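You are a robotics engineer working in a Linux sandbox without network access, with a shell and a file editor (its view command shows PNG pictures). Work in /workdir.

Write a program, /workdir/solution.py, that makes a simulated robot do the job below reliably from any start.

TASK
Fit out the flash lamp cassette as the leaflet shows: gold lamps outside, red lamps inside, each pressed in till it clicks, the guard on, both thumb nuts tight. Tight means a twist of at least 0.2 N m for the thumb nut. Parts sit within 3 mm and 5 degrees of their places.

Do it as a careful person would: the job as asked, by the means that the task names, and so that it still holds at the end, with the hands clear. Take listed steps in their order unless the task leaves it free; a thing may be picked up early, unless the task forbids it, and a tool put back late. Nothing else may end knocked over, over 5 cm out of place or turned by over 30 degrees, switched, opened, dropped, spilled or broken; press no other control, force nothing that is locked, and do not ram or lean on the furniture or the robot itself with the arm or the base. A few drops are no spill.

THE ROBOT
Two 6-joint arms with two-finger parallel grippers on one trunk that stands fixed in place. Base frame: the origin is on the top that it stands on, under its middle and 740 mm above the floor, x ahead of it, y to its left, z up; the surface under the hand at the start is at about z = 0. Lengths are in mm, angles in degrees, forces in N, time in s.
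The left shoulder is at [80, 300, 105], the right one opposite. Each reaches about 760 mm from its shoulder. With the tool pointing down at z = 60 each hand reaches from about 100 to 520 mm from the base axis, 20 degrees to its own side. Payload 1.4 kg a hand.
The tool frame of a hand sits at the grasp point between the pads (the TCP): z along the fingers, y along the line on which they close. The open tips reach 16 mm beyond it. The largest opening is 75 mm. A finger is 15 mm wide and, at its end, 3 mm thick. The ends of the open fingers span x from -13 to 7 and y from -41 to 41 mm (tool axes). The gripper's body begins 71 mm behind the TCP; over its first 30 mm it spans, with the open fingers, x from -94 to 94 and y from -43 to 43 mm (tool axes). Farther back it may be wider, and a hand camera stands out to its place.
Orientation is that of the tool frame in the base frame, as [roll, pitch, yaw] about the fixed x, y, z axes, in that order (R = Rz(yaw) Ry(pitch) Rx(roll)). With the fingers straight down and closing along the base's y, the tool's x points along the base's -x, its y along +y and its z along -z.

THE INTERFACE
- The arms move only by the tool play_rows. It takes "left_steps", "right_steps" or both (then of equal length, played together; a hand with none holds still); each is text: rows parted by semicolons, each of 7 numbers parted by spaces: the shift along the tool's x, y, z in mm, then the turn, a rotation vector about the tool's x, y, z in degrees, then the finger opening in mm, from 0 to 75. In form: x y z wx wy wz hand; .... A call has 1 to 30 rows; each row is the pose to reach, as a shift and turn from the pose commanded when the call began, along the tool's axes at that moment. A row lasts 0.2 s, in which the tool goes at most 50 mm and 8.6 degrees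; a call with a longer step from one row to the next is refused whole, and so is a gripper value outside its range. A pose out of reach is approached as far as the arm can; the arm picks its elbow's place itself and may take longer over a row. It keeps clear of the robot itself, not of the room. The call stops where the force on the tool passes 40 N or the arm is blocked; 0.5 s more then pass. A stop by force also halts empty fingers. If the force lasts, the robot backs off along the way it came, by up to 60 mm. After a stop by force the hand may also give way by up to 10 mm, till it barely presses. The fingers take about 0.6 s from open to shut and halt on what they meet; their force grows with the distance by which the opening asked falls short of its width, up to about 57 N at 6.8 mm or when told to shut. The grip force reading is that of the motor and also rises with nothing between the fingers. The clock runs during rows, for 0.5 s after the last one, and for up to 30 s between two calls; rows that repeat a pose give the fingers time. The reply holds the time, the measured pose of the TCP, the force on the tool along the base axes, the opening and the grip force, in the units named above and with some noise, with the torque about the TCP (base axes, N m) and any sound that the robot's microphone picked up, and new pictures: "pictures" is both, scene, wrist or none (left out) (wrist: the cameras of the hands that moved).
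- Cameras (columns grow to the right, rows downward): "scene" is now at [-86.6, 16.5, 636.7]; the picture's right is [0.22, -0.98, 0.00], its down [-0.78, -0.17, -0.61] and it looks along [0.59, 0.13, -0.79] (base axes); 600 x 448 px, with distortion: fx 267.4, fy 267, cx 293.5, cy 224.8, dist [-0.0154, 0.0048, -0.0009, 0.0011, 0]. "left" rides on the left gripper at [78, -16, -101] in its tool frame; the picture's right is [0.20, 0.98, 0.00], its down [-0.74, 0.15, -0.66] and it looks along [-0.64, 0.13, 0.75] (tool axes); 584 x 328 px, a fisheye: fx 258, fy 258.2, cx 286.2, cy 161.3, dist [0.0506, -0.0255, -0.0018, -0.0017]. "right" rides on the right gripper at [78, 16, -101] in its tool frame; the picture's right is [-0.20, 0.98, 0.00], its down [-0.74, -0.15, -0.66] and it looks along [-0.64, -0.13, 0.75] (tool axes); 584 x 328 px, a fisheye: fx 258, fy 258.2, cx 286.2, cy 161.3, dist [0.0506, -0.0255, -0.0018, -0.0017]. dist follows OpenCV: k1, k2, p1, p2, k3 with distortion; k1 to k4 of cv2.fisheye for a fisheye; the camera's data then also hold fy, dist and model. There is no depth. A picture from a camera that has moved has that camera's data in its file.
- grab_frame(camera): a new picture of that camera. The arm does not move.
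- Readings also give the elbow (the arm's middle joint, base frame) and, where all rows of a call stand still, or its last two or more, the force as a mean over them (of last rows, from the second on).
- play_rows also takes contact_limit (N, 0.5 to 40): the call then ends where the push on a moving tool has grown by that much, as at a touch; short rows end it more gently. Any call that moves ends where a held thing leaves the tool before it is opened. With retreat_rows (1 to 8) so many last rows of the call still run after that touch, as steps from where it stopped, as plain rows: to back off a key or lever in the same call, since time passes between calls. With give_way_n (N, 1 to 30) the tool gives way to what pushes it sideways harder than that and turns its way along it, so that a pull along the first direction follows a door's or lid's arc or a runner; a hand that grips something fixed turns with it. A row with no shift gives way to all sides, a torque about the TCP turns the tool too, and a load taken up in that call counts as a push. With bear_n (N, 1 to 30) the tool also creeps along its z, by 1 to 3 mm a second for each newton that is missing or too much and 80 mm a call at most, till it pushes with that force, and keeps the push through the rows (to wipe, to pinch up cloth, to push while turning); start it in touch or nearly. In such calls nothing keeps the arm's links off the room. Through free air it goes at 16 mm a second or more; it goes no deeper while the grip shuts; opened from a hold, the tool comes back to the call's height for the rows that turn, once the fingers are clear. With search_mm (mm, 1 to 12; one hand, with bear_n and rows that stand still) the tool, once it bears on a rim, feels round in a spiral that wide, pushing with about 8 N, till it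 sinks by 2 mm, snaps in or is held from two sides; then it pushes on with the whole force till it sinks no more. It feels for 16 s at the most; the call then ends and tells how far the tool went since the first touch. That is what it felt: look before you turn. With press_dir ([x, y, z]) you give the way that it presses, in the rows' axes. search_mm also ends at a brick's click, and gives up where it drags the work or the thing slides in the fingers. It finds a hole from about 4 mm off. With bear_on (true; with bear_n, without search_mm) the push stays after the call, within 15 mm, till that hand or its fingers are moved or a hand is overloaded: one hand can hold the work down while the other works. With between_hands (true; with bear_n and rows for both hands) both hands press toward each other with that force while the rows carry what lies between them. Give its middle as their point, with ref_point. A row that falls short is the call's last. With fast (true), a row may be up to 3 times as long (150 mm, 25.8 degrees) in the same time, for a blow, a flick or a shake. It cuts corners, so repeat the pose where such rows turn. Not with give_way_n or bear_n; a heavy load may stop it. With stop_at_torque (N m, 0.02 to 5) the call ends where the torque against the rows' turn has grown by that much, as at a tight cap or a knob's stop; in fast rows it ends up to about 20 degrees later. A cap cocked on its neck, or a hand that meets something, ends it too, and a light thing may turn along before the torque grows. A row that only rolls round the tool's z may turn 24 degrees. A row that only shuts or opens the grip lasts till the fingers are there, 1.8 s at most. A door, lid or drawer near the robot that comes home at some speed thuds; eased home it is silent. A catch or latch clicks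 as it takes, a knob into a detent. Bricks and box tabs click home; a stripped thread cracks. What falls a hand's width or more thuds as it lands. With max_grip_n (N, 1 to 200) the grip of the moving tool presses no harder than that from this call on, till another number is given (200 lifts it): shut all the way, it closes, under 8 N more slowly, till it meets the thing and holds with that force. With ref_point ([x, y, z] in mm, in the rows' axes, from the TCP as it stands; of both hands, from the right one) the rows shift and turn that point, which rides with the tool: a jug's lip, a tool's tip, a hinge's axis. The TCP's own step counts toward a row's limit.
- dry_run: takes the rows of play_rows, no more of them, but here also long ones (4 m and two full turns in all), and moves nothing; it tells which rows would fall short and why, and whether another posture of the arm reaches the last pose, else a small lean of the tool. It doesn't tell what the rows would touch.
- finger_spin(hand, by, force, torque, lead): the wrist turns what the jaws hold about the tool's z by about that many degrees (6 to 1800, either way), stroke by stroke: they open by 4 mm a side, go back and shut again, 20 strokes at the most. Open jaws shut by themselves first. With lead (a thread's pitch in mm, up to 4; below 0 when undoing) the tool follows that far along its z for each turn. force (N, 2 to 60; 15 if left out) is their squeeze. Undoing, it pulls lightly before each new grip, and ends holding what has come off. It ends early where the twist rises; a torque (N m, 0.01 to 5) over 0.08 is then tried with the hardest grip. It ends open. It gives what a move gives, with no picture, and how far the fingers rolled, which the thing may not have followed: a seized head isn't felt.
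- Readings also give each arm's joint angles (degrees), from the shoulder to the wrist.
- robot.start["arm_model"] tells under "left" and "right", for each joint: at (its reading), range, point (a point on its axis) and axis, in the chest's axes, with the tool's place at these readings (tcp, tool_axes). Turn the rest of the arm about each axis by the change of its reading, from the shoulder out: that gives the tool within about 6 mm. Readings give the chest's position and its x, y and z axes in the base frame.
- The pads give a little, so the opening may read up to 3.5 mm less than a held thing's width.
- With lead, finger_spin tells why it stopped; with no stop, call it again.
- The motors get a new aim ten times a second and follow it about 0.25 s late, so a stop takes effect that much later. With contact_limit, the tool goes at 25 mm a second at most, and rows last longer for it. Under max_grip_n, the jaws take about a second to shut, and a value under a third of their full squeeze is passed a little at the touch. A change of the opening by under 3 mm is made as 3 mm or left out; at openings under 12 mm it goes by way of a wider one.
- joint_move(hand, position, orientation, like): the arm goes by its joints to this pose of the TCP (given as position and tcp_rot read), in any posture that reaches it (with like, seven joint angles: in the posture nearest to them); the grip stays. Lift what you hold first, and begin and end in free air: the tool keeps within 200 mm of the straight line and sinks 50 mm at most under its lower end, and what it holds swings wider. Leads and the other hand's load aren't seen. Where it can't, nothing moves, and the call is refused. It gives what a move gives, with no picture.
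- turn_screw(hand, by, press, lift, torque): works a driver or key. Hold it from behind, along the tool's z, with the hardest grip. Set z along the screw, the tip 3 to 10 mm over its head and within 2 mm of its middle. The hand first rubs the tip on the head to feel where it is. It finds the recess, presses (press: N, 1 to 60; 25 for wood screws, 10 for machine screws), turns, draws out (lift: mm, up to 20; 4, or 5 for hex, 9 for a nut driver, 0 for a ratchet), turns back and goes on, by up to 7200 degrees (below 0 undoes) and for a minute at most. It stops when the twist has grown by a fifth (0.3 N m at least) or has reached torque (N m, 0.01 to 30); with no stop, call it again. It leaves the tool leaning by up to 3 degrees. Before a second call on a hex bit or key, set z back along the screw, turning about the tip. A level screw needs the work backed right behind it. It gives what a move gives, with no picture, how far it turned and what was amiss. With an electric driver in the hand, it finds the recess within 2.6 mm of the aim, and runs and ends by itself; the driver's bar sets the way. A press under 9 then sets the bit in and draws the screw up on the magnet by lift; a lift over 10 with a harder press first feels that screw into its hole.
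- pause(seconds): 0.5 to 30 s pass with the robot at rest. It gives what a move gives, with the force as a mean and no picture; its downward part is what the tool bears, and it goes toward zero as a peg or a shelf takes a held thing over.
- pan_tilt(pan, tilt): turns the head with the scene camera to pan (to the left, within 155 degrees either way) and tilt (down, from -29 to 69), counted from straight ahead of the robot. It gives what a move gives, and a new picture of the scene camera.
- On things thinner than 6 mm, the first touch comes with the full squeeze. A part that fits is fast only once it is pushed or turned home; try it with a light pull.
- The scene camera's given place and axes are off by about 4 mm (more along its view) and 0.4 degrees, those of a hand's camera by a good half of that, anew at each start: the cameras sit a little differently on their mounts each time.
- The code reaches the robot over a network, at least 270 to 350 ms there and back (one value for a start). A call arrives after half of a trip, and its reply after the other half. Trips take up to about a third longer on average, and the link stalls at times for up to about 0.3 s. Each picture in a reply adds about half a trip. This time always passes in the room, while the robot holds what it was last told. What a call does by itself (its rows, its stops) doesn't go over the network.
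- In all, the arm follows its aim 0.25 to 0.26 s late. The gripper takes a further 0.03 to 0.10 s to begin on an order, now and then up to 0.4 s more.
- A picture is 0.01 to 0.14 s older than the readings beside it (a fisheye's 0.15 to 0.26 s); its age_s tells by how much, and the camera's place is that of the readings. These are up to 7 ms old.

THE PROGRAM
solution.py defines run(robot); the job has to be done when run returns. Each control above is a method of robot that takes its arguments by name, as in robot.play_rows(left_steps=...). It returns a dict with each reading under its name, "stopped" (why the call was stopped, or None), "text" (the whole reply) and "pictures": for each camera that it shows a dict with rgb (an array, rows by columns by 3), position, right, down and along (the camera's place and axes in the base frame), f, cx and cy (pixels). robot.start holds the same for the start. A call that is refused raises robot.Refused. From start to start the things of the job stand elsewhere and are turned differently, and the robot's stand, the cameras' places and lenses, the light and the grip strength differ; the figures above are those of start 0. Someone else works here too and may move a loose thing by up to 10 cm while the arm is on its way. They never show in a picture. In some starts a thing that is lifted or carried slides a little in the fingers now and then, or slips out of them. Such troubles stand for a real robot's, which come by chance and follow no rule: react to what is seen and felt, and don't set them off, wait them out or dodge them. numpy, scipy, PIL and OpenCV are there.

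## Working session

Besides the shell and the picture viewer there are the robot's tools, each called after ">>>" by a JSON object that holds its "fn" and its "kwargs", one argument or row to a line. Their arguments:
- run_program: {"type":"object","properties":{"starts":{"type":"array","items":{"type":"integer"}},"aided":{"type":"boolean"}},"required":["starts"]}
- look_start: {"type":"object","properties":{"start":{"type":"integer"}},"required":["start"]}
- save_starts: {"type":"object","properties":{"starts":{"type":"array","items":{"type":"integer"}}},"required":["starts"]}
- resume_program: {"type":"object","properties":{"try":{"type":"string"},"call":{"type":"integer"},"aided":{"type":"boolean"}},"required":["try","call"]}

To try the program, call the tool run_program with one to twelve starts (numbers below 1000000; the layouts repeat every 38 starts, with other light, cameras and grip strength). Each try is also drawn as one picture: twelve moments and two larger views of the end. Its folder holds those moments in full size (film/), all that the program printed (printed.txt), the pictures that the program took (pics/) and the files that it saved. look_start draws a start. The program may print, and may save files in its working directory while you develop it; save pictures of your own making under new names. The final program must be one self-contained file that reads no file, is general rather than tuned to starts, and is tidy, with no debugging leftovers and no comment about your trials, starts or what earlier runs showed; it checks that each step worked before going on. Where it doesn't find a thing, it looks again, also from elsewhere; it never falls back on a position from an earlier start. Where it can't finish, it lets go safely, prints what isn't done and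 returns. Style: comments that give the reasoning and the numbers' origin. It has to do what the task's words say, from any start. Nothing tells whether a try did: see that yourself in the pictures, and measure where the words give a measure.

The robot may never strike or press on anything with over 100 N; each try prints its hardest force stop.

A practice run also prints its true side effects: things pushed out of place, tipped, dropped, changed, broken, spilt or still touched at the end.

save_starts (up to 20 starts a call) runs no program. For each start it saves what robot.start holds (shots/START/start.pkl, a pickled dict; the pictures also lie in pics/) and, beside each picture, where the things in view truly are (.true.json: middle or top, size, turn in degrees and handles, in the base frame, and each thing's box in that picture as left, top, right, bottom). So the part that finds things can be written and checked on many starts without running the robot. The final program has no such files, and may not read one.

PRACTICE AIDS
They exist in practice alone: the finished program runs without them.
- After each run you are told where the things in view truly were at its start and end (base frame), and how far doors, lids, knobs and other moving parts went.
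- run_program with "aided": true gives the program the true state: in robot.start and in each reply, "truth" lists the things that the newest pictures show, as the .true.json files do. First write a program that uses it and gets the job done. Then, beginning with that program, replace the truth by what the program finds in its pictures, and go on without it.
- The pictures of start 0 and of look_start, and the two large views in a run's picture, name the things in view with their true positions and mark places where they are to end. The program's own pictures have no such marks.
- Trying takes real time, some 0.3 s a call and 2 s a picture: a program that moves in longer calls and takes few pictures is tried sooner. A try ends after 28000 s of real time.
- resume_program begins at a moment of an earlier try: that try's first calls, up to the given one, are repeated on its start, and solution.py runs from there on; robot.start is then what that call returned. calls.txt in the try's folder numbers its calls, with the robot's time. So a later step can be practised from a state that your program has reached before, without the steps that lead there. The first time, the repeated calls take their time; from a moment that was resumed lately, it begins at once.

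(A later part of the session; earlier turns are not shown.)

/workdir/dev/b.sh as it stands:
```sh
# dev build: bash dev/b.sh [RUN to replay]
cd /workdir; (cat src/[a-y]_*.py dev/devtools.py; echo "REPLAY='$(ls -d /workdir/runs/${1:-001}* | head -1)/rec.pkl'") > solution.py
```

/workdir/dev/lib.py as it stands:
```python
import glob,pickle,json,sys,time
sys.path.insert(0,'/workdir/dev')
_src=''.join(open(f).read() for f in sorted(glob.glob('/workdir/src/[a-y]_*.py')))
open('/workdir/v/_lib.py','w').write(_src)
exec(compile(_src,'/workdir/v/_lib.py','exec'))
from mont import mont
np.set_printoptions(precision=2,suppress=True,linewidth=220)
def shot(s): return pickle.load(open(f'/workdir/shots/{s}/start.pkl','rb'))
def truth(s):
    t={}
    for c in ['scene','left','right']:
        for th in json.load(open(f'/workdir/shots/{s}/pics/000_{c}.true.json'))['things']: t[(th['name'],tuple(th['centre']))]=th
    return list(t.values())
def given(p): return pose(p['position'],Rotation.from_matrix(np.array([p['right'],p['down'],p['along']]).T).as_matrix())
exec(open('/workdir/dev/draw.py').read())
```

```bash
cd /workdir && cat dev/x11.py dev/devtools.py dev/fake2.py dev/sub.py dev/sm.py
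```

```text
def run(robot):
    robot = Rec(robot)
    job = Job(robot); job.prepare(); rng = np.random.default_rng(int(robot.start['right_position'][2] * 10))
    def drop(part, dx, dy, yaw, z=85):
        while True:
            plan = job.fetch(part); job.rise(plan.arm); arm = plan.arm
            if plan.home: break
            job.lay_down(part, arm, plan.target @ plan.grip)
        s = part.seat(); out = unit((arm.linkage.foot - s[:3, 3]) * (1, 1, 0))
        goal = flat_pose(*(s[:2, 3] + dx * out[:2] + dy * np.cross(Z, out)[:2]), 85, heading(s[:3, 0]) + yaw) @ inverse(part.local())
        job.travel(arm, job.planner.near(arm, goal), look=True)
        if z < 85: job.watch(arm, part); job.hold_over(part, arm, (part.rim + 10) * Z)
        arm.load = None; part.lose(); arm.stay(opening=part.opening); arm.stay(look=True); arm.stay(look=True); job.rise(arm)
        log('DROPPED', part.kind, np.array([dx, dy, yaw, z]), 'at', part.at()[:2, 3], [(u['centre'], u['yaw'], u['tilt']) for u in true_things(arm.reply, NAMES[part.kind])], 'time', arm.reply['time'])
    u = rng.uniform
    ways = [None, (u(0, 40), u(-30, 30), u(-25, 25)), (0, 0, 0, 40), (u(110, 170), u(-60, 60), u(-40, 40)), (u(20, 80), u(-40, 40), rng.choice([-1, 1]) * u(35, 70)),
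            (u(0, 110), u(-40, 40), u(-20, 20)), None, (u(0, 50), u(-25, 25), 0)]
    ways[1:5] = [ways[i] for i in 1 + rng.permutation(4)]
    for part, way in zip(job.parts, ways):
        if way:
            try: drop(part, *way)
            except job.mishaps as t: log('DROP FAILED', t)
        tries = [0]; fetch = job.fetch
        def counted(p):
            if tries[0] >= 2: raise SystemError('gave up')
            try: return fetch(p)
            except Trouble: tries[0] += 1; raise
        job.fetch = counted; job.bench.unseen_spots = lambda f=Bench.unseen_spots: f(job.bench)[:3 if part.falls else 99]
        try: job.fit(part)
        except SystemError: log('STOPPED'); break
        job.fetch = fetch; log('DONE', part.name)
    job.make_way()


import pickle, time, os
np.set_printoptions(precision=1, suppress=True, linewidth=220)
_LOG = open('log.txt', 'w', buffering=1); _N = [0]
NAMES = {'red': 'quartz lamp', 'gold': 'quartz lamp', 'guard': 'lamp guard', 'nut': 'thumb nut', 'cassette': 'lamp cassette'}
def log(*a): print(*a, file=_LOG)
def trace(arm, n, options):
    s = arm.side; T = arm.at(); reply = arm.reply
    opts = {k: v for k, v in options.items() if not k.endswith('_steps') and k != 'press_dir'}
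    log('  [%6.1f] %s %2d' % (reply['time'], s[0], n), T[:3, 3], 'F', np.array(reply.get(s + '_mean force', reply[s + '_force'])), 'w %.1f g %.0f tw %.2f' % (arm.width, reply[s + '_grasp_force'], arm.twist()), opts or '', (reply['stopped'] or '')[:90], reply.get('heard') or '', reply['text'].partition('as far as the arm can:')[2].split('\n')[0][:110])
def logplan(part, plan):
    if plan is NO_PLAN: return log('NO PLAN')
    if not part.upright or part.askew: return log('PLAN', part.kind, plan.arm.side, 'RELAY', 'cost %.1f' % plan.cost, 'TOPPLED', (plan.source @ plan.grip)[:3, 2], (plan.target @ plan.grip)[:3, 2], plan.source[:2, 3], '->', plan.target[:2, 3])
    g = np.where((part.grips == plan.grip).all((1, 2)))[0][0]
    log('PLAN', part.kind, plan.arm.side, 'home' if plan.home else 'RELAY', 'cost %.1f' % plan.cost, {k: float(getattr(part, k)[g]) for k in ('_pitch', '_roll', '_back') if hasattr(part, k)}, plan.source[:2, 3], '->', plan.target[:2, 3], plan.sweep)
def true_things(reply, name):
    T = reply.get('truth')
    T = T['things'] if isinstance(T, dict) and 'things' in T else T
    if isinstance(T, dict): T = [t for v in T.values() for t in (v['things'] if isinstance(v, dict) else v)]
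    return [t for t in (T or []) if t['name'] == name]
def keep(job, arm, view, things, tag=''):
    im = cv2.resize((255 * (view.rgb[:, :, ::-1] / 255) ** .75).astype(np.uint8), None, fx=2, fy=2, interpolation=cv2.INTER_CUBIC)
    for t in things:
        if not hasattr(t, 'seen'): continue
        spots, across, colours, distance, found, _, share = t.seen
        for s, d, f in zip(spots, distance, found):
            cv2.circle(im, tuple((((s + .5) * 2 - .5) * 16).round().astype(int)), 14, (0, 255, 0) if f and abs(d) < 1.2 else (0, 0, 255), -1, cv2.LINE_AA, 4)
    text = '%03d %s ' % (_N[0], tag) + ' '.join('%s %.2f/%d' % (t.kind[:4], t.seen[-1], len(t.seen[0])) for t in things if hasattr(t, 'seen'))
    cv2.putText(im, text, (5, im.shape[0] - 10), 0, .8, (0, 255, 255), 2)
    cv2.imwrite('k%03d.jpg' % _N[0], im, [cv2.IMWRITE_JPEG_QUALITY, 80]); _N[0] += 1
    errs = []
    C = true_things(arm.reply, 'lamp cassette') or true_things(job.robot.start, 'lamp cassette')
    for t in things:
        L = true_things(arm.reply, NAMES.get(t.kind))
        if L:
            mid = carry(t.at(), np.array([[0, 0, {'cassette': 27, 'guard': 10, 'nut': 9}.get(t.kind, 0)]]))[0]
            u = min(L, key=lambda u: length(np.array(u['centre']) - mid)); c = np.array(u['centre'])
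            if t.kind == 'cassette' or not t.holder: errs.append('%s %s/%d/%d err %s' % (t.kind[:4], c.astype(int), u['yaw'], u['tilt'], mid - c) if len(things) == 1 else '')
            else:
                ce = job.cassette.at(); ct = job.cassette.alike(flat_pose(*C[0]['centre'][:2], 0, C[0]['yaw'])); a, b = carry(inverse(ce), mid[None])[0], carry(inverse(ct), c[None])[0]
                errs.append('%s in cass %s tilt %d err %s' % (t.kind[:4], b, u['tilt'], a - b))
    log('  pic', text, '|', ' '.join(errs))
    for t in things:
        if hasattr(t, 'seen'): del t.seen
def mark(view, piece, scenery): fit_outlines(piece.estimate, view, [piece], scenery)
_OPS = open('ops.pkl', 'wb'); _DEPTH = [0]; _THINGS = []
def _enc(v):
    if isinstance(v, Thing): return ('thing', v.block.start)
    if isinstance(v, ArmErrors): return ('arm', v.side)
    if callable(v) and hasattr(v, '__self__'): return ('tips', v.__self__.side)
    if isinstance(v, list): return [_enc(u) for u in v]
    if isinstance(v, dict) and 'time' in v: return ('reply', v['time'])
    return None if isinstance(v, (Job, Filter)) else v
def note_op(name, *a, **k): pickle.dump((name, [_enc(v) for v in a], k), _OPS); _OPS.flush()
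def _wrap(cls, name):
    f = getattr(cls, name)
    def g(*a, **k):
        if not _DEPTH[0]: note_op(cls.__name__ + '.' + name, *a, **k)
        _DEPTH[0] += 1
        try: return f(*a, **k)
        finally: _DEPTH[0] -= 1
    setattr(cls, name, g)
for _c, _n in ((Job, '__init__'), (ArmErrors, 'note'), (Filter, 'loosen'), (Filter, 'learn'), (Thing, 'put'), (Thing, 'doubt'), (Job, 'see'), (Job, 'find')):
    if _n == '__init__':
        _init = Job.__init__
        def _quiet(s, r): _DEPTH[0] += 1; _init(s, r); _DEPTH[0] -= 1
        Job.__init__ = _quiet
    else: _wrap(_c, _n)
class Rec:
    """Records all replies; after resume_program it first replays those of the try named in REPLAY."""
    def __init__(s, robot):
        s.r, s.Refused, s.start, s.old = robot, robot.Refused, robot.start, []
        s.out = open('rec.pkl', 'wb')
        if robot.start['time'] > 0.5:
            f = open(REPLAY, 'rb'); s.start = pickle.load(f)[1]
            while True:
                try: rec = pickle.load(f)
                except EOFError: break
                if rec[1].get('time', 0) > robot.start['time'] + .05: break
                s.old.append(rec)
            log('replaying', len(s.old))
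        pickle.dump(('start', s.start), s.out)
    def __getattr__(s, name):
        def call(**k):
            if s.old:
                n, reply = s.old.pop(0)[:2]
                if n != name: log('REPLAY MISMATCH', n, name)
                if not s.old: log('--- live from here')
            else: reply = getattr(s.r, name)(**k)
            pickle.dump((name, dict(reply), k), s.out); s.out.flush(); return reply
        return call
# kinematic stand-in with stubbed vision: checks logic, reach and clearances on all layouts
import os; os.chdir('/workdir/v')
exec(open('/workdir/dev/lib.py').read()); exec(open('/workdir/dev/devtools.py').read())
R=Rotation
class Fake:
    class Refused(Exception): pass
    def __init__(s,n):
        s.start=shot(n); s.st=dict(s.start); s.st['stopped']=None; s.st['text']=''; s.n=0; s.turned=0; s.pics=0; s.worst=(99,); s.room=(99,)
    def play_rows(s,pictures='none',**k):
        s.st['stopped']=None; s.st['heard']='snap' if k.get('left_steps',k.get('right_steps')).count(';')==2 else None; s.pics+=pictures!='none'
        for side in ('left','right'):
            if side+'_steps' in k:
                rows=np.array([[float(v) for v in r.split()] for r in k[side+'_steps'].split(';')]); assert len(rows)<=30 and np.isfinite(rows).all()
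                P=nudge(np.r_[np.zeros((1,6)),rows[:,:6]]); d=gap(P[:-1],P[1:]); m=3 if k.get('fast') else 1
                assert length(d[:,:3]).max()<=50*m and length(d[:,3:]).max()<=8.6*m,(d,k)
                T=pose(s.st[side+'_position'],R.from_euler('xyz',s.st[side+'_tcp_rot'],degrees=True).as_matrix())@P
                arm=s.job.arms[side=='right']; room=arm.linkage.room(arm.linkage.solve(T[1:])).min(); s.room=min(s.room,(round(room),s.st['time']))
                cl=s.job.bench.clearance(carry(T,arm.body)).min(); s.worst=min(s.worst,(round(cl),round(s.st['time'])))
                if 'stop_at_torque' in k:
                    s.turned+=length(d[:,3:]).sum()
                    if s.turned>2200: s.st['stopped']='torque'; T=T[:3]; Nut.down=50
                T=T[-1]; s.st[side+'_position']=list(T[:3,3]); s.st[side+'_tcp_rot']=list(R.from_matrix(T[:3,:3]).as_euler('xyz',degrees=True))
                s.st[side+'_gripper_width']=rows[-1,6] or s.part.width
                s.st[side+'_torque']=[0,0,.5 if s.turned>2200 else .05]
                s.st['time']+=len(rows)*.2+.9
        s.n+=1; return dict(s.st)
    def __getattr__(s,n): return lambda **k: dict(s.st)
EXTRA={10:[(139,329)],21:[(133,365)],28:[(135,345)]}
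for n in map(int,sys.argv[1:]) if sys.argv[1:] else range(38):
    f=Fake(n); job=f.job=Job(f); B=job.bench; T=truth(n); t0=time.time(); W=[]
    p=f.start['pictures']['scene']; C=given(p); B.chart(View(p,lambda x:C,None),C); k=0
    pts=B.cells; B.bare[:]=(pts[...,0]>110)&(pts[...,0]<600)
    for t in T:
        if t['name']=='lamp cassette': B.cassette.put(flat_pose(*t['centre'][:2],0,t['yaw']),np.zeros(6))
        if t['name']=='leaflet': B.leaflet=flat_pose(*t['centre'][:2],0,t['yaw']+180)@pose([0,96,0])
        kind={'quartz lamp':'lamp','lamp guard':'guard','thumb nut':'nut'}.get(t['name'])
        if kind=='lamp': kind=['red','gold'][k%2]; k+=1
        if kind: W.append(Sighting(kind,1,flat_pose(*t['centre'][:2],SORTS[kind].level,t['yaw'])))
    for e in EXTRA.get(n,[]): W.append(Sighting('nut',1,flat_pose(*e,0,0)))
    def stock(p): B.loose=list(W)
    job.estimate.learn=lambda *a:None; job.take_stock=stock; job.see=lambda arm,things,**k:things; job.find=lambda *a,**k:True
    g,l=job.grip,job.lay_down
    def grip(part,plan):
        W.remove(min(W,key=lambda w:apart(w.frame,plan.source))) if 0 else W.pop(int(np.argmin([apart(w.frame,plan.source) for w in W]))); return g(part,plan)
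    def lay(part,arm,tool): l(part,arm,tool); W.append(Sighting(part.kind,1,part.at()))
    job.grip,job.lay_down=grip,lay
    try:
        job.prepare()
        for part in job.parts: f.part=part; f.turned=0; job.fit(part)
        job.make_way(); res='ok'
    except Trouble as e: res=str(e)
    print(n,res,'calls',f.n,'time %.0f'%f.st['time'],'pics',f.pics,'clear',f.worst,'room',f.room,'cpu %.0f'%(time.time()-t0),flush=True)
def sub(path, old, new):
    path='/workdir/src/'+path if '/' not in path else path
    import glob; path=glob.glob(path+'*')[0] if not path.endswith('.py') else path
    s=open(path).read(); assert s.count(old)==1,(path,old,s.count(old)); open(path,'w').write(s.replace(old,new))
# summary of tries: python3 dev/sm.py 022
import glob,re,sys,numpy as np
for d in sorted(glob.glob('/workdir/runs/%s*'%sys.argv[1]),key=lambda d:(d.split('_')[0],int(d.split('start')[-1]))):
    L=open(d+'/log.txt').read().split('\n'); out=[]; tips=[]; sh=[]
    for i,l in enumerate(L):
        if l.startswith('PLAN'): w=l.split(); out.append('\n   %s%s%s'%(w[1][:2],w[2][0].upper(),'>' if w[3]=='RELAY' else '') if 0 else '%s%s%s(%s)'%(w[1][:2],w[2][0].upper(),'>' if w[3]=='RELAY' else '',w[5]))
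        elif l.startswith('  tips'): tips.append(float(l.split()[-1]))
        elif l.startswith('over') and re.match(r'over \[ *\S+ +\S+ +-',l):
            v=[float(a) for a in re.findall(r'\[([^\]]*)\]',l)[1].split()]; out.append('z'+'/'.join('%.0f'%a for a in v[2::3]))
        elif l.startswith('clicked'): w=l.split(); out.append('c%s@%s'%(w[1],w[3]))
        elif l.startswith('  refused'): out.append('x')
        elif l.startswith('TROUBLE'): out.append('!!['+l[8:]+']@%d'%i)
        elif l.startswith('STOPPED'): out.append(l)
        elif l.startswith('DONE'):
            if 'nut' in l: out.append('t'+[m for m in L[:i] if m.startswith('probe')][-1].split()[-1])
            out.append('|')
    print(d.split('/')[-1],'tips %.1f..%.1f'%(min(tips or [0]),max(tips or [0])),' '.join(out))
```

```bash
cd /workdir && export OMP_NUM_THREADS=1 && (python3 dev/fake2.py $(seq 0 18) > v/f1.txt 2>&1 & python3 dev/fake2.py $(seq 19 37) > v/f2.txt 2>&1; wait) ; cat v/f1.txt v/f2.txt | cut -c1-110
```

```text
0 ok calls 236 time 701 pics 89 clear (6, 560) room (5, 3.1) cpu 5
1 ok calls 222 time 666 pics 86 clear (8, 206) room (3, 3.1) cpu 3
2 ok calls 238 time 709 pics 94 clear (-13, 323) room (5, 27.6) cpu 4
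3 ok calls 224 time 688 pics 87 clear (-8, 323) room (5, 60.199999999999996) cpu 3
4 ok calls 236 time 710 pics 89 clear (-10, 204) room (4, 3.1) cpu 6
5 ok calls 230 time 694 pics 90 clear (-3, 320) room (3, 3.1) cpu 3
6 ok calls 254 time 748 pics 102 clear (3, 257) room (6, 7.4) cpu 5
7 ok calls 250 time 735 pics 92 clear (2, 267) room (6, 3.1) cpu 8
8 ok calls 236 time 712 pics 89 clear (8, 361) room (3, 3.1) cpu 5
9 ok calls 222 time 675 pics 86 clear (1, 326) room (7, 0.0) cpu 3
10 ok calls 237 time 716 pics 89 clear (0, 322) room (4, 3.1) cpu 4
11 ok calls 224 time 672 pics 87 clear (10, 554) room (5, 3.1) cpu 2
12 ok calls 222 time 675 pics 86 clear (3, 147) room (5, 21.5) cpu 3
13 ok calls 254 time 750 pics 102 clear (9, 261) room (6, 0.0) cpu 4
14 ok calls 224 time 683 pics 86 clear (3, 327) room (6, 27.800000000000004) cpu 3
15 ok calls 222 time 674 pics 86 clear (-10, 321) room (4, 3.1) cpu 3
16 ok calls 237 time 714 pics 89 clear (8, 320) room (2, 3.1) cpu 5
17 ok calls 236 time 714 pics 93 clear (3, 562) room (4, 3.1) cpu 3
18 ok calls 252 time 735 pics 93 clear (14, 403) room (5, 3.1) cpu 8
19 ok calls 236 time 702 pics 89 clear (-4, 297) room (3, 3.1) cpu 5
20 ok calls 258 time 755 pics 96 clear (12, 558) room (3, 3.1) cpu 7
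21 ok calls 236 time 711 pics 89 clear (-11, 323) room (4, 3.1) cpu 5
22 ok calls 222 time 674 pics 86 clear (5, 261) room (3, 3.1) cpu 3
23 ok calls 250 time 735 pics 96 clear (6, 145) room (4, 3.1) cpu 5
24 ok calls 252 time 740 pics 97 clear (-10, 144) room (4, 3.1) cpu 6
25 ok calls 236 time 704 pics 89 clear (14, 359) room (6, 3.1) cpu 5
26 ok calls 222 time 674 pics 86 clear (2, 322) room (5, 3.1) cpu 3
27 ok calls 261 time 773 pics 97 clear (-3, 147) room (3, 3.1) cpu 7
28 ok calls 260 time 769 pics 97 clear (-14, 205) room (4, 3.1) cpu 7
29 ok calls 238 time 720 pics 94 clear (-9, 268) room (4, 3.1) cpu 4
30 ok calls 236 time 711 pics 93 clear (-43, 392) room (4, 3.1) cpu 3
31 ok calls 222 time 670 pics 86 clear (-3, 206) room (2, 3.1) cpu 3
32 ok calls 232 time 693 pics 91 clear (-2, 318) room (4, 3.1) cpu 3
33 ok calls 222 time 675 pics 86 clear (-6, 325) room (2, 285.70000000000005) cpu 3
34 ok calls 248 time 732 pics 99 clear (8, 313) room (5, 32.3) cpu 5
35 ok calls 222 time 672 pics 86 clear (10, 28) room (6, 21.5) cpu 3
36 ok calls 223 time 677 pics 86 clear (-3, 320) room (4, 3.1) cpu 3
37 ok calls 222 time 671 pics 86 clear (8, 530) room (2, 3.1) cpu 3
```

```bash
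cd /workdir && cat src/c_vision.py src/e_filter.py
```

```text
# ---------------------------------------------------------------- pictures

TABLE_RGB = np.array([80.0, 100.0, 89.0])   # the green top in a camera without a cast


class View:
    """One picture: its lens, its colour classes and, as a function of the filter's
    state, the camera's pose. `masks` are (shape, pose in the camera's axes) of the hand."""

    def __init__(self, picture, camera, state, masks=(), table=TABLE_RGB):
        self.camera, self.masks = camera, masks
        self.rgb = picture["rgb"].astype(np.float32)
        self.focal = np.array([picture["f"], picture["fy"]])
        self.middle = np.array([picture["cx"], picture["cy"]])
        self.dist, self.fisheye = picture["dist"], picture["model"] == "fisheye"
        self.usable = self._usable_pixels()
        self.table = self._table_colour(camera(state), table)
        self.classes = self._classes(cv2.GaussianBlur(self.rgb, (0, 0), 0.6) * TABLE_RGB / self.table)

    def pixels(self, points):
        """Picture positions of points given in the camera's axes (OpenCV's two lens models)."""
        side, depth, k = points[..., :2], points[..., 2], self.dist
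        if self.fisheye:
            angle = np.arctan2(length(side), depth)
            a2 = np.minimum(angle, 1.4) ** 2
            spot = unit(side) * (angle * (1 + a2 * (k[0] + a2 * (k[1] + a2 * (k[2] + a2 * k[3])))))[..., None]
        else:
            spot = np.clip(side / np.maximum(depth, 1)[..., None], -2, 2)
            r2 = (spot ** 2).sum(-1, keepdims=True)
            skew = np.array([k[3], k[2]])
            spot = spot * (1 + r2 * (k[0] + r2 * (k[1] + r2 * k[4])) + 2 * (spot @ skew)[..., None]) + r2 * skew
        return spot * self.focal + self.middle

    @staticmethod
    def sample(image, pixels):
        return map_coordinates(image, [pixels[..., 1], pixels[..., 0]], order=1)

    def _usable_pixels(self):
        """All but the rim, the fisheye's black corners and what the hand covers."""
        rows, columns = np.indices(self.rgb.shape[:2])
        usable = np.zeros(rows.shape, np.float32)
        usable[3:-3, 3:-3] = 1
        if self.fisheye:
            usable[np.hypot(columns - self.middle[0], rows - self.middle[1]) > 280] = 0
        for shape, frame in self.masks:
            for points in shape.pieces:
                # Straight edges bend in a fisheye, so their middles are projected too.
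                middles = ((points[:, None] + points) / 2).reshape(-1, 3)
                outline = cv2.convexHull(self.pixels(carry(frame, middles)).round().astype(np.int32))
                cv2.fillConvexPoly(usable, outline, 0)
        return usable

    def _table_colour(self, camera, otherwise):
        """Cast and exposure differ, so the greenish pixels that fall on the table set the white."""
        spots = self.pixels(carry(inverse(camera), grid(range(100, 620, 12), range(-450, 560, 12), [0])))
        spots = spots[self.sample(self.usable, spots) > 0.5].astype(int)
        colours = cv2.blur(self.rgb, (5, 5))[spots[:, 1], spots[:, 0]] + 1
        red, green, blue = np.log(colours).T
        excess = green - (red + blue) / 2       # 0.16 on the table under any cast, near 0 on grey
        on_table = (excess > 0.11) & (excess < 0.3) & (np.abs(red - blue) < 0.6) & (colours[:, 1] > 50)
        return np.median(colours[on_table], axis=0) if on_table.sum() > 100 else otherwise

    @staticmethod
    def _classes(rgb):
        """How well each pixel fits each colour class, from 0 to 1. The limits lie between the
        parts' colours: log(G/R), log(G/B) is (0.2, 0.1) on the table, (-1.5, -0.1) on a red
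        lamp, (-0.3, 1.2) on brass or a gold lamp, (0.6, -0.6) on a bar and about 0 on grey."""
        red, green, blue = np.moveaxis(np.log(rgb + 8), -1, 0)
        level = rgb.mean(-1) / TABLE_RGB.mean()
        out = {"blue": ramp(blue - red, 0.35, 0.8) * ramp(blue - green, 0.05, 0.3),
               "gold": ramp(green - blue, 0.2, 0.6) * ramp(red - green, 0.9, 0.6) * ramp(red - blue, 0.1, 0.4),
               "red": ramp(red - green, 0.1, 0.6) * ramp(green - blue, 0.6, 0.3)}
        plain = 1 - np.maximum.reduce(list(out.values()))
        out["table"] = plain * ramp(green - red, 0.07, 0.15) * ramp(level, 0.4, 0.55) * ramp(level, 1.8, 1.5)
        # Darkness goes on beyond 1, so that a black part still stands out from its shadow.
        out["dark"] = plain * np.maximum(2 * np.log(0.85 / (level + 0.01)), 0) * (1 - out["table"])
        out["pale"] = plain * ramp(level, 0.6, 0.9) * (1 - out["table"])
        out["hole"] = 1 - out["pale"]
        # A cap's top is brighter than all round it but the reflector, and 0.11 yellower than that.
        out["cream"] = plain * np.maximum(6 * (np.minimum(red, green) - blue) + 1.5 * np.log(level + 0.01), 0)
        out["nut"] = np.maximum(out["dark"], out["gold"])       # a toppled one shows its brass collar
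        # Edges need only a step in a class: a contact is greyer than its cap, a bore darker than its
        # nut, and a glossy bar is bluer than the table even where it mirrors the grey guard.
        out["bar"] = ramp(blue - green, -0.08, 0.3) * ramp(blue - red, -0.1, 0.2)
        out["contact"], out["bore"] = -2 * out["cream"], -2 * np.log(level + 0.01)
        return out

    def edges(self, spots, outward, colours, reach):
        """Seek where each spot's colour class ends, within its reach in pixels along its outward
        direction. Gives the distances and which of them were found."""
        most = np.ceil(reach.max(initial=1))
        steps = np.arange(-most - 1.5, most + 1.6, 0.5)
        lines = spots[:, None] + outward[:, None] * steps[:, None]
        profile = np.zeros(lines.shape[:2])
        for colour in set(colours):
            profile[colours == colour] = self.sample(self.classes[colour], lines[colours == colour])
        away = np.abs(steps[3:-3]) / reach[:, None]
        drop = (profile[:, :-6] - profile[:, 6:]) * (away <= 1)
        best = (drop - 0.2 * away).argmax(1)
        distance = steps[3:-3][best]
        # To a fraction of a pixel, the edge is where the colour is half way between its sides.
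        across = np.arange(-2, 2.1, 0.5)
        for _ in range(2):
            lines = spots[:, None] + outward[:, None] * (distance[:, None] + across)[..., None]
            rgb = np.stack([self.sample(self.rgb[..., c], lines) for c in range(3)], -1)
            rgb -= rgb[:, -1:]
            inner = np.clip((rgb * rgb[:, :1]).sum(2) / ((rgb[:, :1] ** 2).sum(2) + 1e-6), 0, 1)
            distance = distance + np.clip(0.25 * (inner[:, 1:] + inner[:, :-1]).sum(1) - 2, -1, 1)
        return distance, drop[np.arange(len(best)), best] > 0.4

    def plan_view(self, camera, xs, ys, z, colour):
        """A colour class laid on a level plane: 1 for it, -1 against it, 0 where unseen."""
        points = np.stack(np.broadcast_arrays(xs[:, None], ys[None], float(z)), -1)
        spots = self.pixels(carry(inverse(camera), points)).astype(np.float32)
        evidence = ((2 * np.minimum(self.classes[colour], 1) - 1) * self.usable).astype(np.float32)
        return cv2.remap(evidence, spots[..., 0], spots[..., 1], cv2.INTER_LINEAR)


def mirrored(xs, ys):
    return np.unique(np.concatenate([grid(xs, ys) * signs for signs in grid(ENDS, ENDS)]), axis=0)


def circle(radius, count):
    return drum(radius, [0], sides=count)[:, :2]


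def lamp_pattern(colour):
    return [(0.35, colour, 1, mirrored(range(6, 84, 12), [0])),
            (0.30, "pale", 5, mirrored((93, 98, 103), [0])),
            (0.20, "table", 0, mirrored(range(10, 80, 20), [14])),
            (0.15, "table", 0, mirrored([124], (0, 6)))]


# What a part looks like from above: (weight, colour class, height, spots). A weight below
# zero wants the class absent. The weights of a pattern add up to 1, a perfect score.
PATTERNS = {
    "red": lamp_pattern("red"),
    "gold": lamp_pattern("gold"),
    "cassette": [(0.30, "blue", 38, mirrored((119, 131), range(10, 80, 15))),
                 (0.20, "blue", 38, mirrored((119, 125, 131), (90, 99))),
                 (-0.15, "blue", 38, mirrored((119, 125, 131), (112, 120))),
                 (-0.15, "blue", 42, mirrored((108, 142), range(10, 100, 20))),
                 (-0.20, "table", 20, mirrored(range(10, 80, 20), range(10, 100, 20)))],
    "guard": [(0.30, "dark", 15, mirrored([0], range(6, 95, 11))),
              (0.35, "pale", 1, mirrored((119, 131), range(10, 95, 14))),
              (0.20, "table", 1, mirrored((32, 85, 105), (0, 38, 76))),
              (0.15, "table", 1, np.concatenate([mirrored([143], range(10, 95, 28)), mirrored((0, 125), [112])]))],
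    "guarded": [(0.25, "dark", 55, mirrored([0], range(6, 95, 11))),
                (0.25, "pale", 44, mirrored((119, 131), range(24, 95, 14))),
                (0.20, "red", 25, mirrored(range(40, 84, 12), (0, 38))),
                (0.15, "gold", 25, mirrored(range(40, 84, 12), [76])),
                (0.15, "table", 0, np.concatenate([mirrored([175], range(10, 95, 28)), mirrored((0, 100), [140])]))],
    "nut": [(0.5, "nut", 14, np.concatenate([circle(5, 4), circle(10, 8)])),
            (0.5, "table", 14, circle(24, 16))],
    # The leaflet's frame is at the middle of its foot, with y toward the robot.
    "leaflet": [(0.35, "table", 0, grid(range(-200, 201, 25), [14])),
                (0.20, "table", 0, grid((-230, 230), (0, -20))),
                (-0.25, "table", 12, grid(range(-200, 201, 25), [-6])),
                (-0.20, "table", 40, grid((-195, 195), (-21, -30)))],
}
# A part that has fallen onto something has no table round it; that its main colour ends must do.
PATTERNS.update({"askew " + kind: [(-weight, PATTERNS[kind][0][1], *where) if colour == "table"
                                   else (weight, colour, *where) for weight, colour, *where in PATTERNS[kind]]
                 for kind in ("red", "gold", "guard", "nut")})


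def search(view, camera, kind, level, low, high, count=1, step=3.0):
    """The best matches of a part's pattern between two corners, its frame at height `level`,
    as (score, pose), best first."""
    pattern = PATTERNS[kind]
    radius = max(length(spots).max() for *_, spots in pattern)
    rim = int(radius / step) + 1
    xs, ys = (np.arange(low[i] - rim * step, high[i] + rim * step, step) for i in (0, 1))
    layers = [view.plan_view(camera, xs, ys, level + z, colour) * (weight / len(spots))
              for weight, colour, z, spots in pattern]
    rows, columns = len(xs) - 2 * rim, len(ys) - 2 * rim
    best, best_yaw = np.full((rows, columns), -1, np.float32), np.zeros((rows, columns))
    for yaw in [0] if "nut" in kind else np.arange(0, 180, 2.0):
        score = np.zeros_like(best)
        for layer, (*_, spots) in zip(layers, pattern):
            for i, j in (spots @ turn(Z * yaw)[:2, :2].T / step).round().astype(int) + rim:
                score += layer[i:i + rows, j:j + columns]
        best_yaw[score > best] = yaw
        best = np.maximum(best, score)
    found = []
    for _ in range(count):
        i, j = np.unravel_index(best.argmax(), best.shape)
        found.append((float(best[i, j]), flat_pose(xs[i + rim], ys[j + rim], level, best_yaw[i, j])))
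        # Strike out the weaker matches of the same part: those centred on its outline.
        spots = grid(xs[rim:rim + rows], ys[rim:rim + columns], [level])
        near = np.abs(carry(inverse(found[-1][1]), spots)[:, :2]) < (max(radius, 24), 20)
        best[near.all(1).reshape(best.shape)] = -1
    return found


# ---------------------------------------------------------------- the filter

class Filter:
    """Mean and covariance of all that is estimated, in blocks of numbers."""

    def __init__(self):
        self.x, self.cov = np.zeros(0), np.zeros((0, 0))

    def add(self, spread, mean=0.0):
        block = slice(len(self.x), len(self.x) + len(spread))
        self.x = np.append(self.x, np.broadcast_to(mean, len(spread)))
        self.cov = np.pad(self.cov, (0, len(spread)))
        self.loosen(block, spread)
        return block

    def loosen(self, block, spread, keep=1.0):
        """Keep a share of what is known of a block, and add new doubt."""
        self.x[block] *= keep
        self.cov[block] *= keep
        self.cov[:, block] *= keep
        self.cov[block, block] += np.diag(np.square(spread))

    def guesses(self, count):
        """The mean, and some other likely states."""
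        values, vectors = np.linalg.eigh(self.cov)
        draws = np.random.default_rng(0).normal(size=(count, len(self.x)))
        return [self.x, *(self.x + draws @ (vectors * np.sqrt(np.abs(values))) @ vectors.T)]

    @staticmethod
    def linearise(function, x):
        """A pose that depends on the state, and how a change of the state nudges it."""
        poses = function(x + 0.01 * np.eye(len(x) + 1, len(x), -1))
        return poses[0], gap(poses[0], poses[1:]).T / 0.01

    def solve(self, x, rows, misses):
        """One Gauss-Newton step from x: the state that best fits the prior and
        misses + rows @ change = 0 (unit noise), and its covariance."""
        information = rows.T @ rows
        cov = self.cov @ np.linalg.inv(np.eye(len(x)) + information @ self.cov)
        return self.x + cov @ (information @ (x - self.x) - rows.T @ misses), (cov + cov.T) / 2

    def learn(self, function, noise):
        """Take in that a function of the state has been found to be zero."""
        values = function(self.x + 0.01 * np.eye(len(self.x) + 1, len(self.x), -1)) / noise
        self.x, self.cov = self.solve(self.x, (values[None, 1:] - values[0]) / 0.01, values[:1])


class Thing:
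    """A part and its estimated pose, on the table or riding on a holder (an arm or another part)."""

    def __init__(self, estimate, kind, shape=None):
        self.estimate, self.kind, self.shape = estimate, kind, shape or SHAPES[kind]
        self.block = estimate.add(np.zeros(6))
        self.frame = self.holder = self.pivot = None

    def put(self, frame, spread, holder=None, pivot=(0, 0, 0)):
        """Set its pose, in the holder's frame if it has one, and the doubt about that pose:
        shifts along its own axes and turns about the pivot."""
        self.frame, self.holder, self.pivot = frame, holder, np.array(pivot)
        self.estimate.loosen(self.block, spread, keep=0)

    def doubt(self, spread):
        self.estimate.loosen(self.block, spread)

    def local(self, x=None):
        change = nudge((self.estimate.x if x is None else x)[..., self.block])
        return self.frame @ pose(self.pivot) @ change @ pose(-self.pivot)

    def at(self, x=None):
        return self.holder.at(x) @ self.local(x) if self.holder else self.local(x)


def visible_outline(view, thing, others, x):
    """The points of a thing's outline that the picture should show as colour edges:
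    the points, their pixels, the outward directions there and the colour classes."""
    camera = view.camera(x)
    frame = inverse(camera) @ thing.at(x)
    eye = inverse(frame)[:3, 3]
    pixel = 1 / view.focal[0]
    points, outward, piece = thing.shape.outline(eye, 3 * pixel)
    outward = outward * (length(points - eye) * pixel)[:, None]     # now about a pixel long
    colours = thing.shape.colours[piece]
    probes = np.concatenate([points - 1.5 * outward, points + 2.5 * outward])
    depth, colour = thing.shape.hit(eye, probes)
    for other in others:
        into = inverse(other.at(x)) @ thing.at(x)
        other_depth, other_colour = other.shape.hit(carry(into, eye[None])[0], carry(into, probes))
        colour, depth = np.where(other_depth < depth, other_colour, colour), np.minimum(other_depth, depth)
    (inner, outer), outer_depth = np.split(colour, 2), depth[len(points):]
    seen = (inner == colours) & (outer_depth > 0.98) & ((outer != colours) | np.isinf(outer_depth))
    spots = view.pixels(carry(frame, points))
    across = unit(view.pixels(carry(frame, points + outward)) - spots)
    # Seen at a slant, the outward direction is no longer square to the edge; make it so.
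    along = unit(view.pixels(carry(frame, points + np.cross(unit(points - eye), outward))) - spots)
    across = unit(across - along * (across * along).sum(1, keepdims=True))
    if thing.kind != "finger":
        seen &= np.minimum(*(view.sample(view.usable, spots + 3 * side * across) for side in ENDS)) > 0.9
    return points[seen], spots[seen], across[seen], colours[seen]


def edge_rows(view, thing, points, across, x):
    """Where outline points fall in the picture at state x, and how a change of the state
    moves them across their edges."""
    frame, by_state = Filter.linearise(lambda s: inverse(view.camera(s)) @ thing.at(s), x)
    spots = view.pixels(carry(frame @ nudge(0.01 * np.eye(7, 6, -1)), points))
    return spots[0], ((spots[1:] - spots[0]) * across).sum(2).T / 0.01 @ by_state


# A state that fits a picture, the share of each thing's outline that then lies on an edge,
# and how many more of its outline's points do so than do not.
Fit = namedtuple("Fit", "x cov shares votes")


def fit_outlines(estimate, view, things, scenery, hint=None):
    """Fit the things' outlines to a picture's edges; `scenery` may hide them. A `hint` is the first
    thing's pose in the camera's axes as a search found it; the fit then starts from there."""
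    x = estimate.x.copy()
    for _ in range(0 if hint is None else 3):
        frame, by_state = estimate.linearise(lambda s: inverse(view.camera(s)) @ things[0].at(s), x)
        doubt = np.array([2, 2, 8, 3, 3, 2])    # a search tells x, y and yaw better than the rest
        x = estimate.solve(x, by_state / doubt[:, None], gap(hint, frame) / doubt)[0]
    shares, votes, cov = {}, {}, estimate.cov
    solids = [thing for thing in dict.fromkeys(things + scenery) if thing.kind != "finger"]
    for most in (10, 6, 3, 2) if hint is None else (14, 10, 10, 6, 3, 2):
        pairs = []
        for thing in things:
            others = [other for other in solids if other is not thing]
            points, spots, across, colours = visible_outline(view, thing, others, x)
            rows = edge_rows(view, thing, points, across, x)[1]
            doubt = np.sqrt(np.maximum((rows @ estimate.cov * rows).sum(1), 0))
            distance, found = view.edges(spots, across, colours, np.minimum(2 + 2.5 * doubt, most))
            on_edge = (found & (np.abs(distance) < 1.2)).sum()
            shares[thing], votes[thing] = on_edge / max(len(found), 12), 2 * on_edge - len(found)
            targets = spots + across * distance[:, None]
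            pairs.append((thing, *(values[found] for values in (points, across, targets, colours))))
            thing.seen = (spots, across, colours, distance, found, points, shares[thing])  # DEV
        for _ in range(2):
            tables = []
            for thing, points, across, targets, colours in pairs:
                spots, rows = edge_rows(view, thing, points, across, x)
                misses = ((spots - targets) * across).sum(1)
                # Neighbouring points err alike: a thing's points count as 30 good to 0.5 pixels.
                # Far ones count less, as they may belong to some other edge.
                weight = 1 / (0.5 * np.sqrt(max(len(points) / 30, 1) * (1 + (3 * misses / most) ** 2)))
                table = np.column_stack([rows, misses]) * weight[:, None]
                # Blur and gloss swell or shrink all edges of one colour by some 0.4 pixels: discount that.
                for alike in (weight * (colours == colour) for colour in set(colours)):
                    common = (1 - 1 / np.sqrt(1 + 0.4 ** 2 * alike @ alike)) / (alike @ alike)
                    table -= common * np.outer(alike, alike @ table)
                tables.append(table)
            table = np.concatenate(tables)
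            x, cov = estimate.solve(x, table[:, :-1], table[:, -1])
    return Fit(x, cov, shares, votes)
```

```bash
cd /workdir && cat src/b_shapes.py; sed -n 1,45p src/a_geometry.py
```

```text
# ---------------------------------------------------------------- the parts' shapes
# Sizes were measured from the hand cameras' pictures. In every part's own frame
# x runs along the lamps and z is up; z = 0 is its underside, for a lamp its middle.

SLOT_PITCH = 38.0
SEAT_Z = 24.0           # middle of a lamp that has clicked in
BAR_TOP = 40.0          # the blue end bars, on which the guard lies
STUD_X, STUD_TOP = 125.0, 54.0
LAMP_HALF, CAP_X, CAP_HALF_WIDTH, CAP_HALF_HEIGHT = 108.0, 88.0, 8.0, 9.0
TUBE_RADIUS, TUBE_RISE = 5.5, 2.0      # the tube's axis lies this far above the caps' middle
STRIP_TOP, HANDLE_HALF, HANDLE_TOP = 4.0, 7.0, 20.0
NUT_RADIUS, NUT_TOP, NUT_MIDDLE, COLLAR_TOP = 13.4, 18.0, 12.5, 7.0
TIP = 16.5              # the shut fingers reach this far beyond the TCP
ENDS = (-1, 1)


def box(xs, ys, zs, round_off=0.0):
    """Corners of a box, or points on one with rounded edges."""
    if not round_off:
        return grid(xs, ys, zs)
    core = grid(*[(min(span) + round_off, max(span) - round_off) for span in (xs, ys, zs)])
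    ball = grid(*[(-1, 0, 1)] * 3)
    return (core[:, None] + round_off * unit(ball)).reshape(-1, 3)


def drum(radius, zs, x=0.0, sides=20):
    angles = np.linspace(0, 2 * np.pi, sides, endpoint=False)
    return np.array([(x + radius * np.cos(a), radius * np.sin(a), z) for a in angles for z in zs])


class Shape:
    """Convex pieces as (colour class, points). The outlines of the sharp ones are sought in
    the pictures; the rough ones only hide other pieces or lie behind them."""

    def __init__(self, sharp, rough=()):
        self.colours = np.array([colour for colour, _ in (*sharp, *rough)])
        self.pieces = [points for _, points in (*sharp, *rough)]
        planes, edges = [], []
        for number, points in enumerate(self.pieces):
            hull = ConvexHull(points)
            planes.append(np.unique(hull.equations.round(5), axis=0))
            for face, neighbours in enumerate(hull.neighbors if number < len(sharp) else ()):
                for other in neighbours[neighbours > face]:
                    normals = hull.equations[[face, other], :3]
                    if normals[0] @ normals[1] < 0.9999:
                        ends = np.intersect1d(hull.simplices[face], hull.simplices[other])
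                        edges.append([*points[ends], *normals, [number] * 3])
        self.first_plane = np.cumsum([0] + [len(p) for p in planes[:-1]])
        self.planes = np.concatenate(planes)
        self.edges = np.array(edges).reshape(-1, 5, 3)

    def outline(self, eye, spacing):
        """Points on the pieces' outlines as seen from the eye, `spacing` radians apart,
        with the outward direction and the piece's number at each."""
        start, end, one, two, piece = self.edges.transpose(1, 0, 2)
        on_rim = ((eye - start) * one).sum(1) * ((eye - start) * two).sum(1) < 0
        sight = (start + end) / 2 - eye
        seen_length = on_rim * length(np.cross(end - start, sight)) / length(sight) ** 2
        marks = np.cumsum(seen_length)
        steps = np.arange(spacing / 2, marks[-1], spacing)
        edge = np.searchsorted(marks, steps)
        along = (start - end)[edge]
        points = end[edge] + along * ((marks[edge] - steps) / seen_length[edge])[:, None]
        outward = unit(np.cross(along, points - eye))
        outward *= np.sign((outward * (one + two)[edge]).sum(1))[:, None]
        return points, outward, piece[edge, 0].astype(int)

    def hit(self, eye, points):
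        """What the rays from the eye through the points meet first: how far on
        (1 is at the point, inf is nothing) and its colour class."""
        slope = (points - eye).astype(np.float32) @ self.planes[:, :3].T.astype(np.float32)
        slope[np.abs(slope) < 1e-6] = 1e-6
        cross = -(self.planes @ np.append(eye, 1)).astype(np.float32) / slope
        enter = np.maximum.reduceat(np.where(slope < 0, cross, 0), self.first_plane, axis=1)
        leave = np.minimum.reduceat(np.where(slope > 0, cross, np.inf), self.first_plane, axis=1)
        depth = np.where(leave > enter, enter, np.inf)
        return depth.min(1), self.colours[depth.argmin(1)]


def cassette_shape():
    section = [(8.7, 15.0), (10.9, 15.0), (8.7, 22.0), (9.5, 24.8), (11.7, 28.3)]    # a flared brass leaf
    sharp, rough = [], [box((-135, 135), (-103, 103), (0, 9))]
    for end in ENDS:
        bar = box((115.4 * end, 134.6 * end), (-103.8, 103.8), (0, BAR_TOP - 0.2), 2.3)
        bar[bar[:, 2] < 9.2, 2] = 9.2       # below this lies the grey base
        sharp.append(("bar", bar))
        rough.append(drum(3, (BAR_TOP, STUD_TOP), STUD_X * end, 8))
        rough.append(box((-115, 115), (102 * end, 104 * end), (0, 30)))
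        for y in SLOT_PITCH * np.arange(-2, 3):
            rough.append(box((86 * end, 114 * end), (y - 12, y + 12), (0, 15)))
            rough.append(box((109 * end, 114 * end), (y - 11, y + 11), (0, 26)))
            for side in ENDS:
                leaf = [(x * end, y + out * side, z) for x in (90.2, 106.2) for out, z in section]
                sharp.append(("gold", np.array(leaf)))
    return Shape(sharp, [("pale", points) for points in rough])


def tube_axis(rolled=0):
    return (CAP_HALF_WIDTH - CAP_HALF_HEIGHT) * Z - rolled * TUBE_RISE * Y if rolled else TUBE_RISE * Z


def lamp_shape(colour, rolled=0):
    """A lamp upright, or on its side with its underside toward y = `rolled` (1 or -1). It then
    lies a little lower and shows its caps' contacts, which sit 2 mm toward the underside."""
    wide, high = (CAP_HALF_HEIGHT, CAP_HALF_WIDTH) if rolled else (CAP_HALF_WIDTH, CAP_HALF_HEIGHT)
    middle = (high - CAP_HALF_HEIGHT) * Z

    def on_both_caps(colour, points):
        return [(colour, points * (end, 1, 1) + middle) for end in ENDS]

    # Of a ceramic cap only the lit top stands out, up to the middle of its rounded edges.
    flat = wide - (0.2 if rolled else 0.8)
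    top = np.concatenate([box((CAP_X, LAMP_HALF), (-flat, flat), [high]),
                          box((CAP_X + 2, LAMP_HALF - 2), (0.2 - wide, wide - 0.2), [high - 0.9])])
    tube = drum(TUBE_RADIUS, (-CAP_X, CAP_X), sides=16)[:, ::-1] + tube_axis(rolled)
    sharp = [(colour, tube), *on_both_caps("cream", top)]
    if rolled:
        sharp += on_both_caps("contact", box((93, 103), (-2 * rolled, 6 * rolled), (high, high + 0.1)))
    return Shape(sharp, on_both_caps("pale", box((CAP_X, LAMP_HALF), (-wide, wide), (-high, high - 1))))


def guard_shape():
    sharp = [("dark", box((-HANDLE_HALF, HANDLE_HALF), (-98, 98), (STRIP_TOP, HANDLE_TOP), 2.3))]
    rough = [("pale", box((-115, 115), (y - 1, y + 1), (1, 3))) for y in SLOT_PITCH * np.arange(-2.5, 3)]
    for end in ENDS:
        # Only a strip's top looks pale: its polished sides mirror the table.
        sharp.append(("pale", box((115 * end, 135.2 * end), (-98, 98), (STRIP_TOP - 0.1, STRIP_TOP))))
        rough.append(("table", box((115.2 * end, 134.8 * end), (-97.8, 97.8), (0, STRIP_TOP - 0.2))))
        sharp.append(("hole", drum(3.9, (STRIP_TOP, STRIP_TOP + 0.1), STUD_X * end, 12)))
        rough.append(("pale", box((60 * end - 1, 60 * end + 1), (-96, 96), (3, 5))))
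    return Shape(sharp, rough)


def nut_shape(toppled=None):
    """A nut upright, or in a `toppled` pose, which its collar and its bore then give away."""
    chamfer = 1.5
    head = np.concatenate([drum(NUT_RADIUS, (COLLAR_TOP + chamfer, NUT_TOP - chamfer), sides=36),
                           drum(NUT_RADIUS - chamfer, (COLLAR_TOP, NUT_TOP), sides=36)])
    collar, bore = drum(7, (0, COLLAR_TOP), sides=16), drum(3, (NUT_TOP, NUT_TOP + 0.1), sides=12)
    if toppled is None:
        return Shape([("dark", head)], [("gold", collar)])
    return Shape([("dark", carry(toppled, head)), ("gold", carry(toppled, collar)), ("bore", carry(toppled, bore))])


def finger_tips(opening):
    """The corners of the fingers' ends, which are 15 mm wide and 3 mm thick, in the tool's axes."""
    return grid((-7.5, 7.5), (-opening / 2 - 3, opening / 2 + 3), [TIP])


def finger_shape(side):
    """One finger, in the tool's axes, with its inner face at y = 0. Its tip is exact, to
    find the camera's place by; the rest, and the gripper's body, only mask the picture."""
    def slab(*levels):
        return np.concatenate([grid((back, front), (inner * side, outer * side), [z])
                               for z, back, front, inner, outer in levels])
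    return Shape([("dark", slab((15.5, -4.5, 6, 0, 2.75), (-8.5, -25.75, 5.5, 0, 7.5)))],
                 [("dark", slab((-8.5, -26, 6, 0, 8), (-30, -46, 6, 1.4, 17))),
                  ("dark", slab((-30, -46, 6, 1.4, 17), (-50, -62, 7, 2.8, 29), (-75, -94, 7, 4.5, 30))),
                  ("dark", slab((-69, -94, 8, -60, 30), (-110, -94, 8, -60, 30)))])


SHAPES = {"cassette": cassette_shape(), "red": lamp_shape("red"), "gold": lamp_shape("gold"),
          "guard": guard_shape(), "nut": nut_shape()}
FINGERS = {side: finger_shape(side) for side in ENDS}
"""Fit out the flash lamp cassette: red lamps, gold lamps, guard, thumb nuts.

The arms' readings are some degrees off, while the parts have about a millimetre
of play. So every picture is matched, edge by edge, with 3-D models of the parts,
and one Kalman filter learns from these matches both where the parts are and how
each arm errs. A part is steered home with it and its seat in the same picture.

Units: mm, degrees, N. A pose is a 4 x 4 matrix. A "read" pose is one as the
motors tell it; all others are true poses in the base frame.
"""
import itertools
import re
from collections import namedtuple

import cv2
import numpy as np
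from scipy.ndimage import map_coordinates
from scipy.spatial import ConvexHull
from scipy.spatial.transform import Rotation


class Trouble(Exception):
    """A step did not work; the text says what was seen or felt."""


# ---------------------------------------------------------------- geometry
# These helpers take single values as well as stacks of them.

X, Y, Z = np.eye(3)


def turn(vector):
    """Rotation matrix of a rotation vector in degrees."""
    vector = np.asarray(vector, float)
    flat = Rotation.from_rotvec(vector.reshape(-1, 3), degrees=True).as_matrix()
    return flat.reshape(vector.shape + (3,))


def pose(place=(0, 0, 0), rotation=np.eye(3)):
    place, rotation = np.asarray(place, float), np.asarray(rotation, float)
    out = np.zeros(np.broadcast_shapes(place.shape[:-1], rotation.shape[:-2]) + (4, 4))
    out[..., :3, :3], out[..., :3, 3], out[..., 3, 3] = rotation, place, 1
    return out
```

```bash
cd /workdir && bash dev/b.sh 022 && cat dev/x11.py >> solution.py && python3 -c "import ast;ast.parse(open('solution.py').read())"
```

```text
(no output)
```

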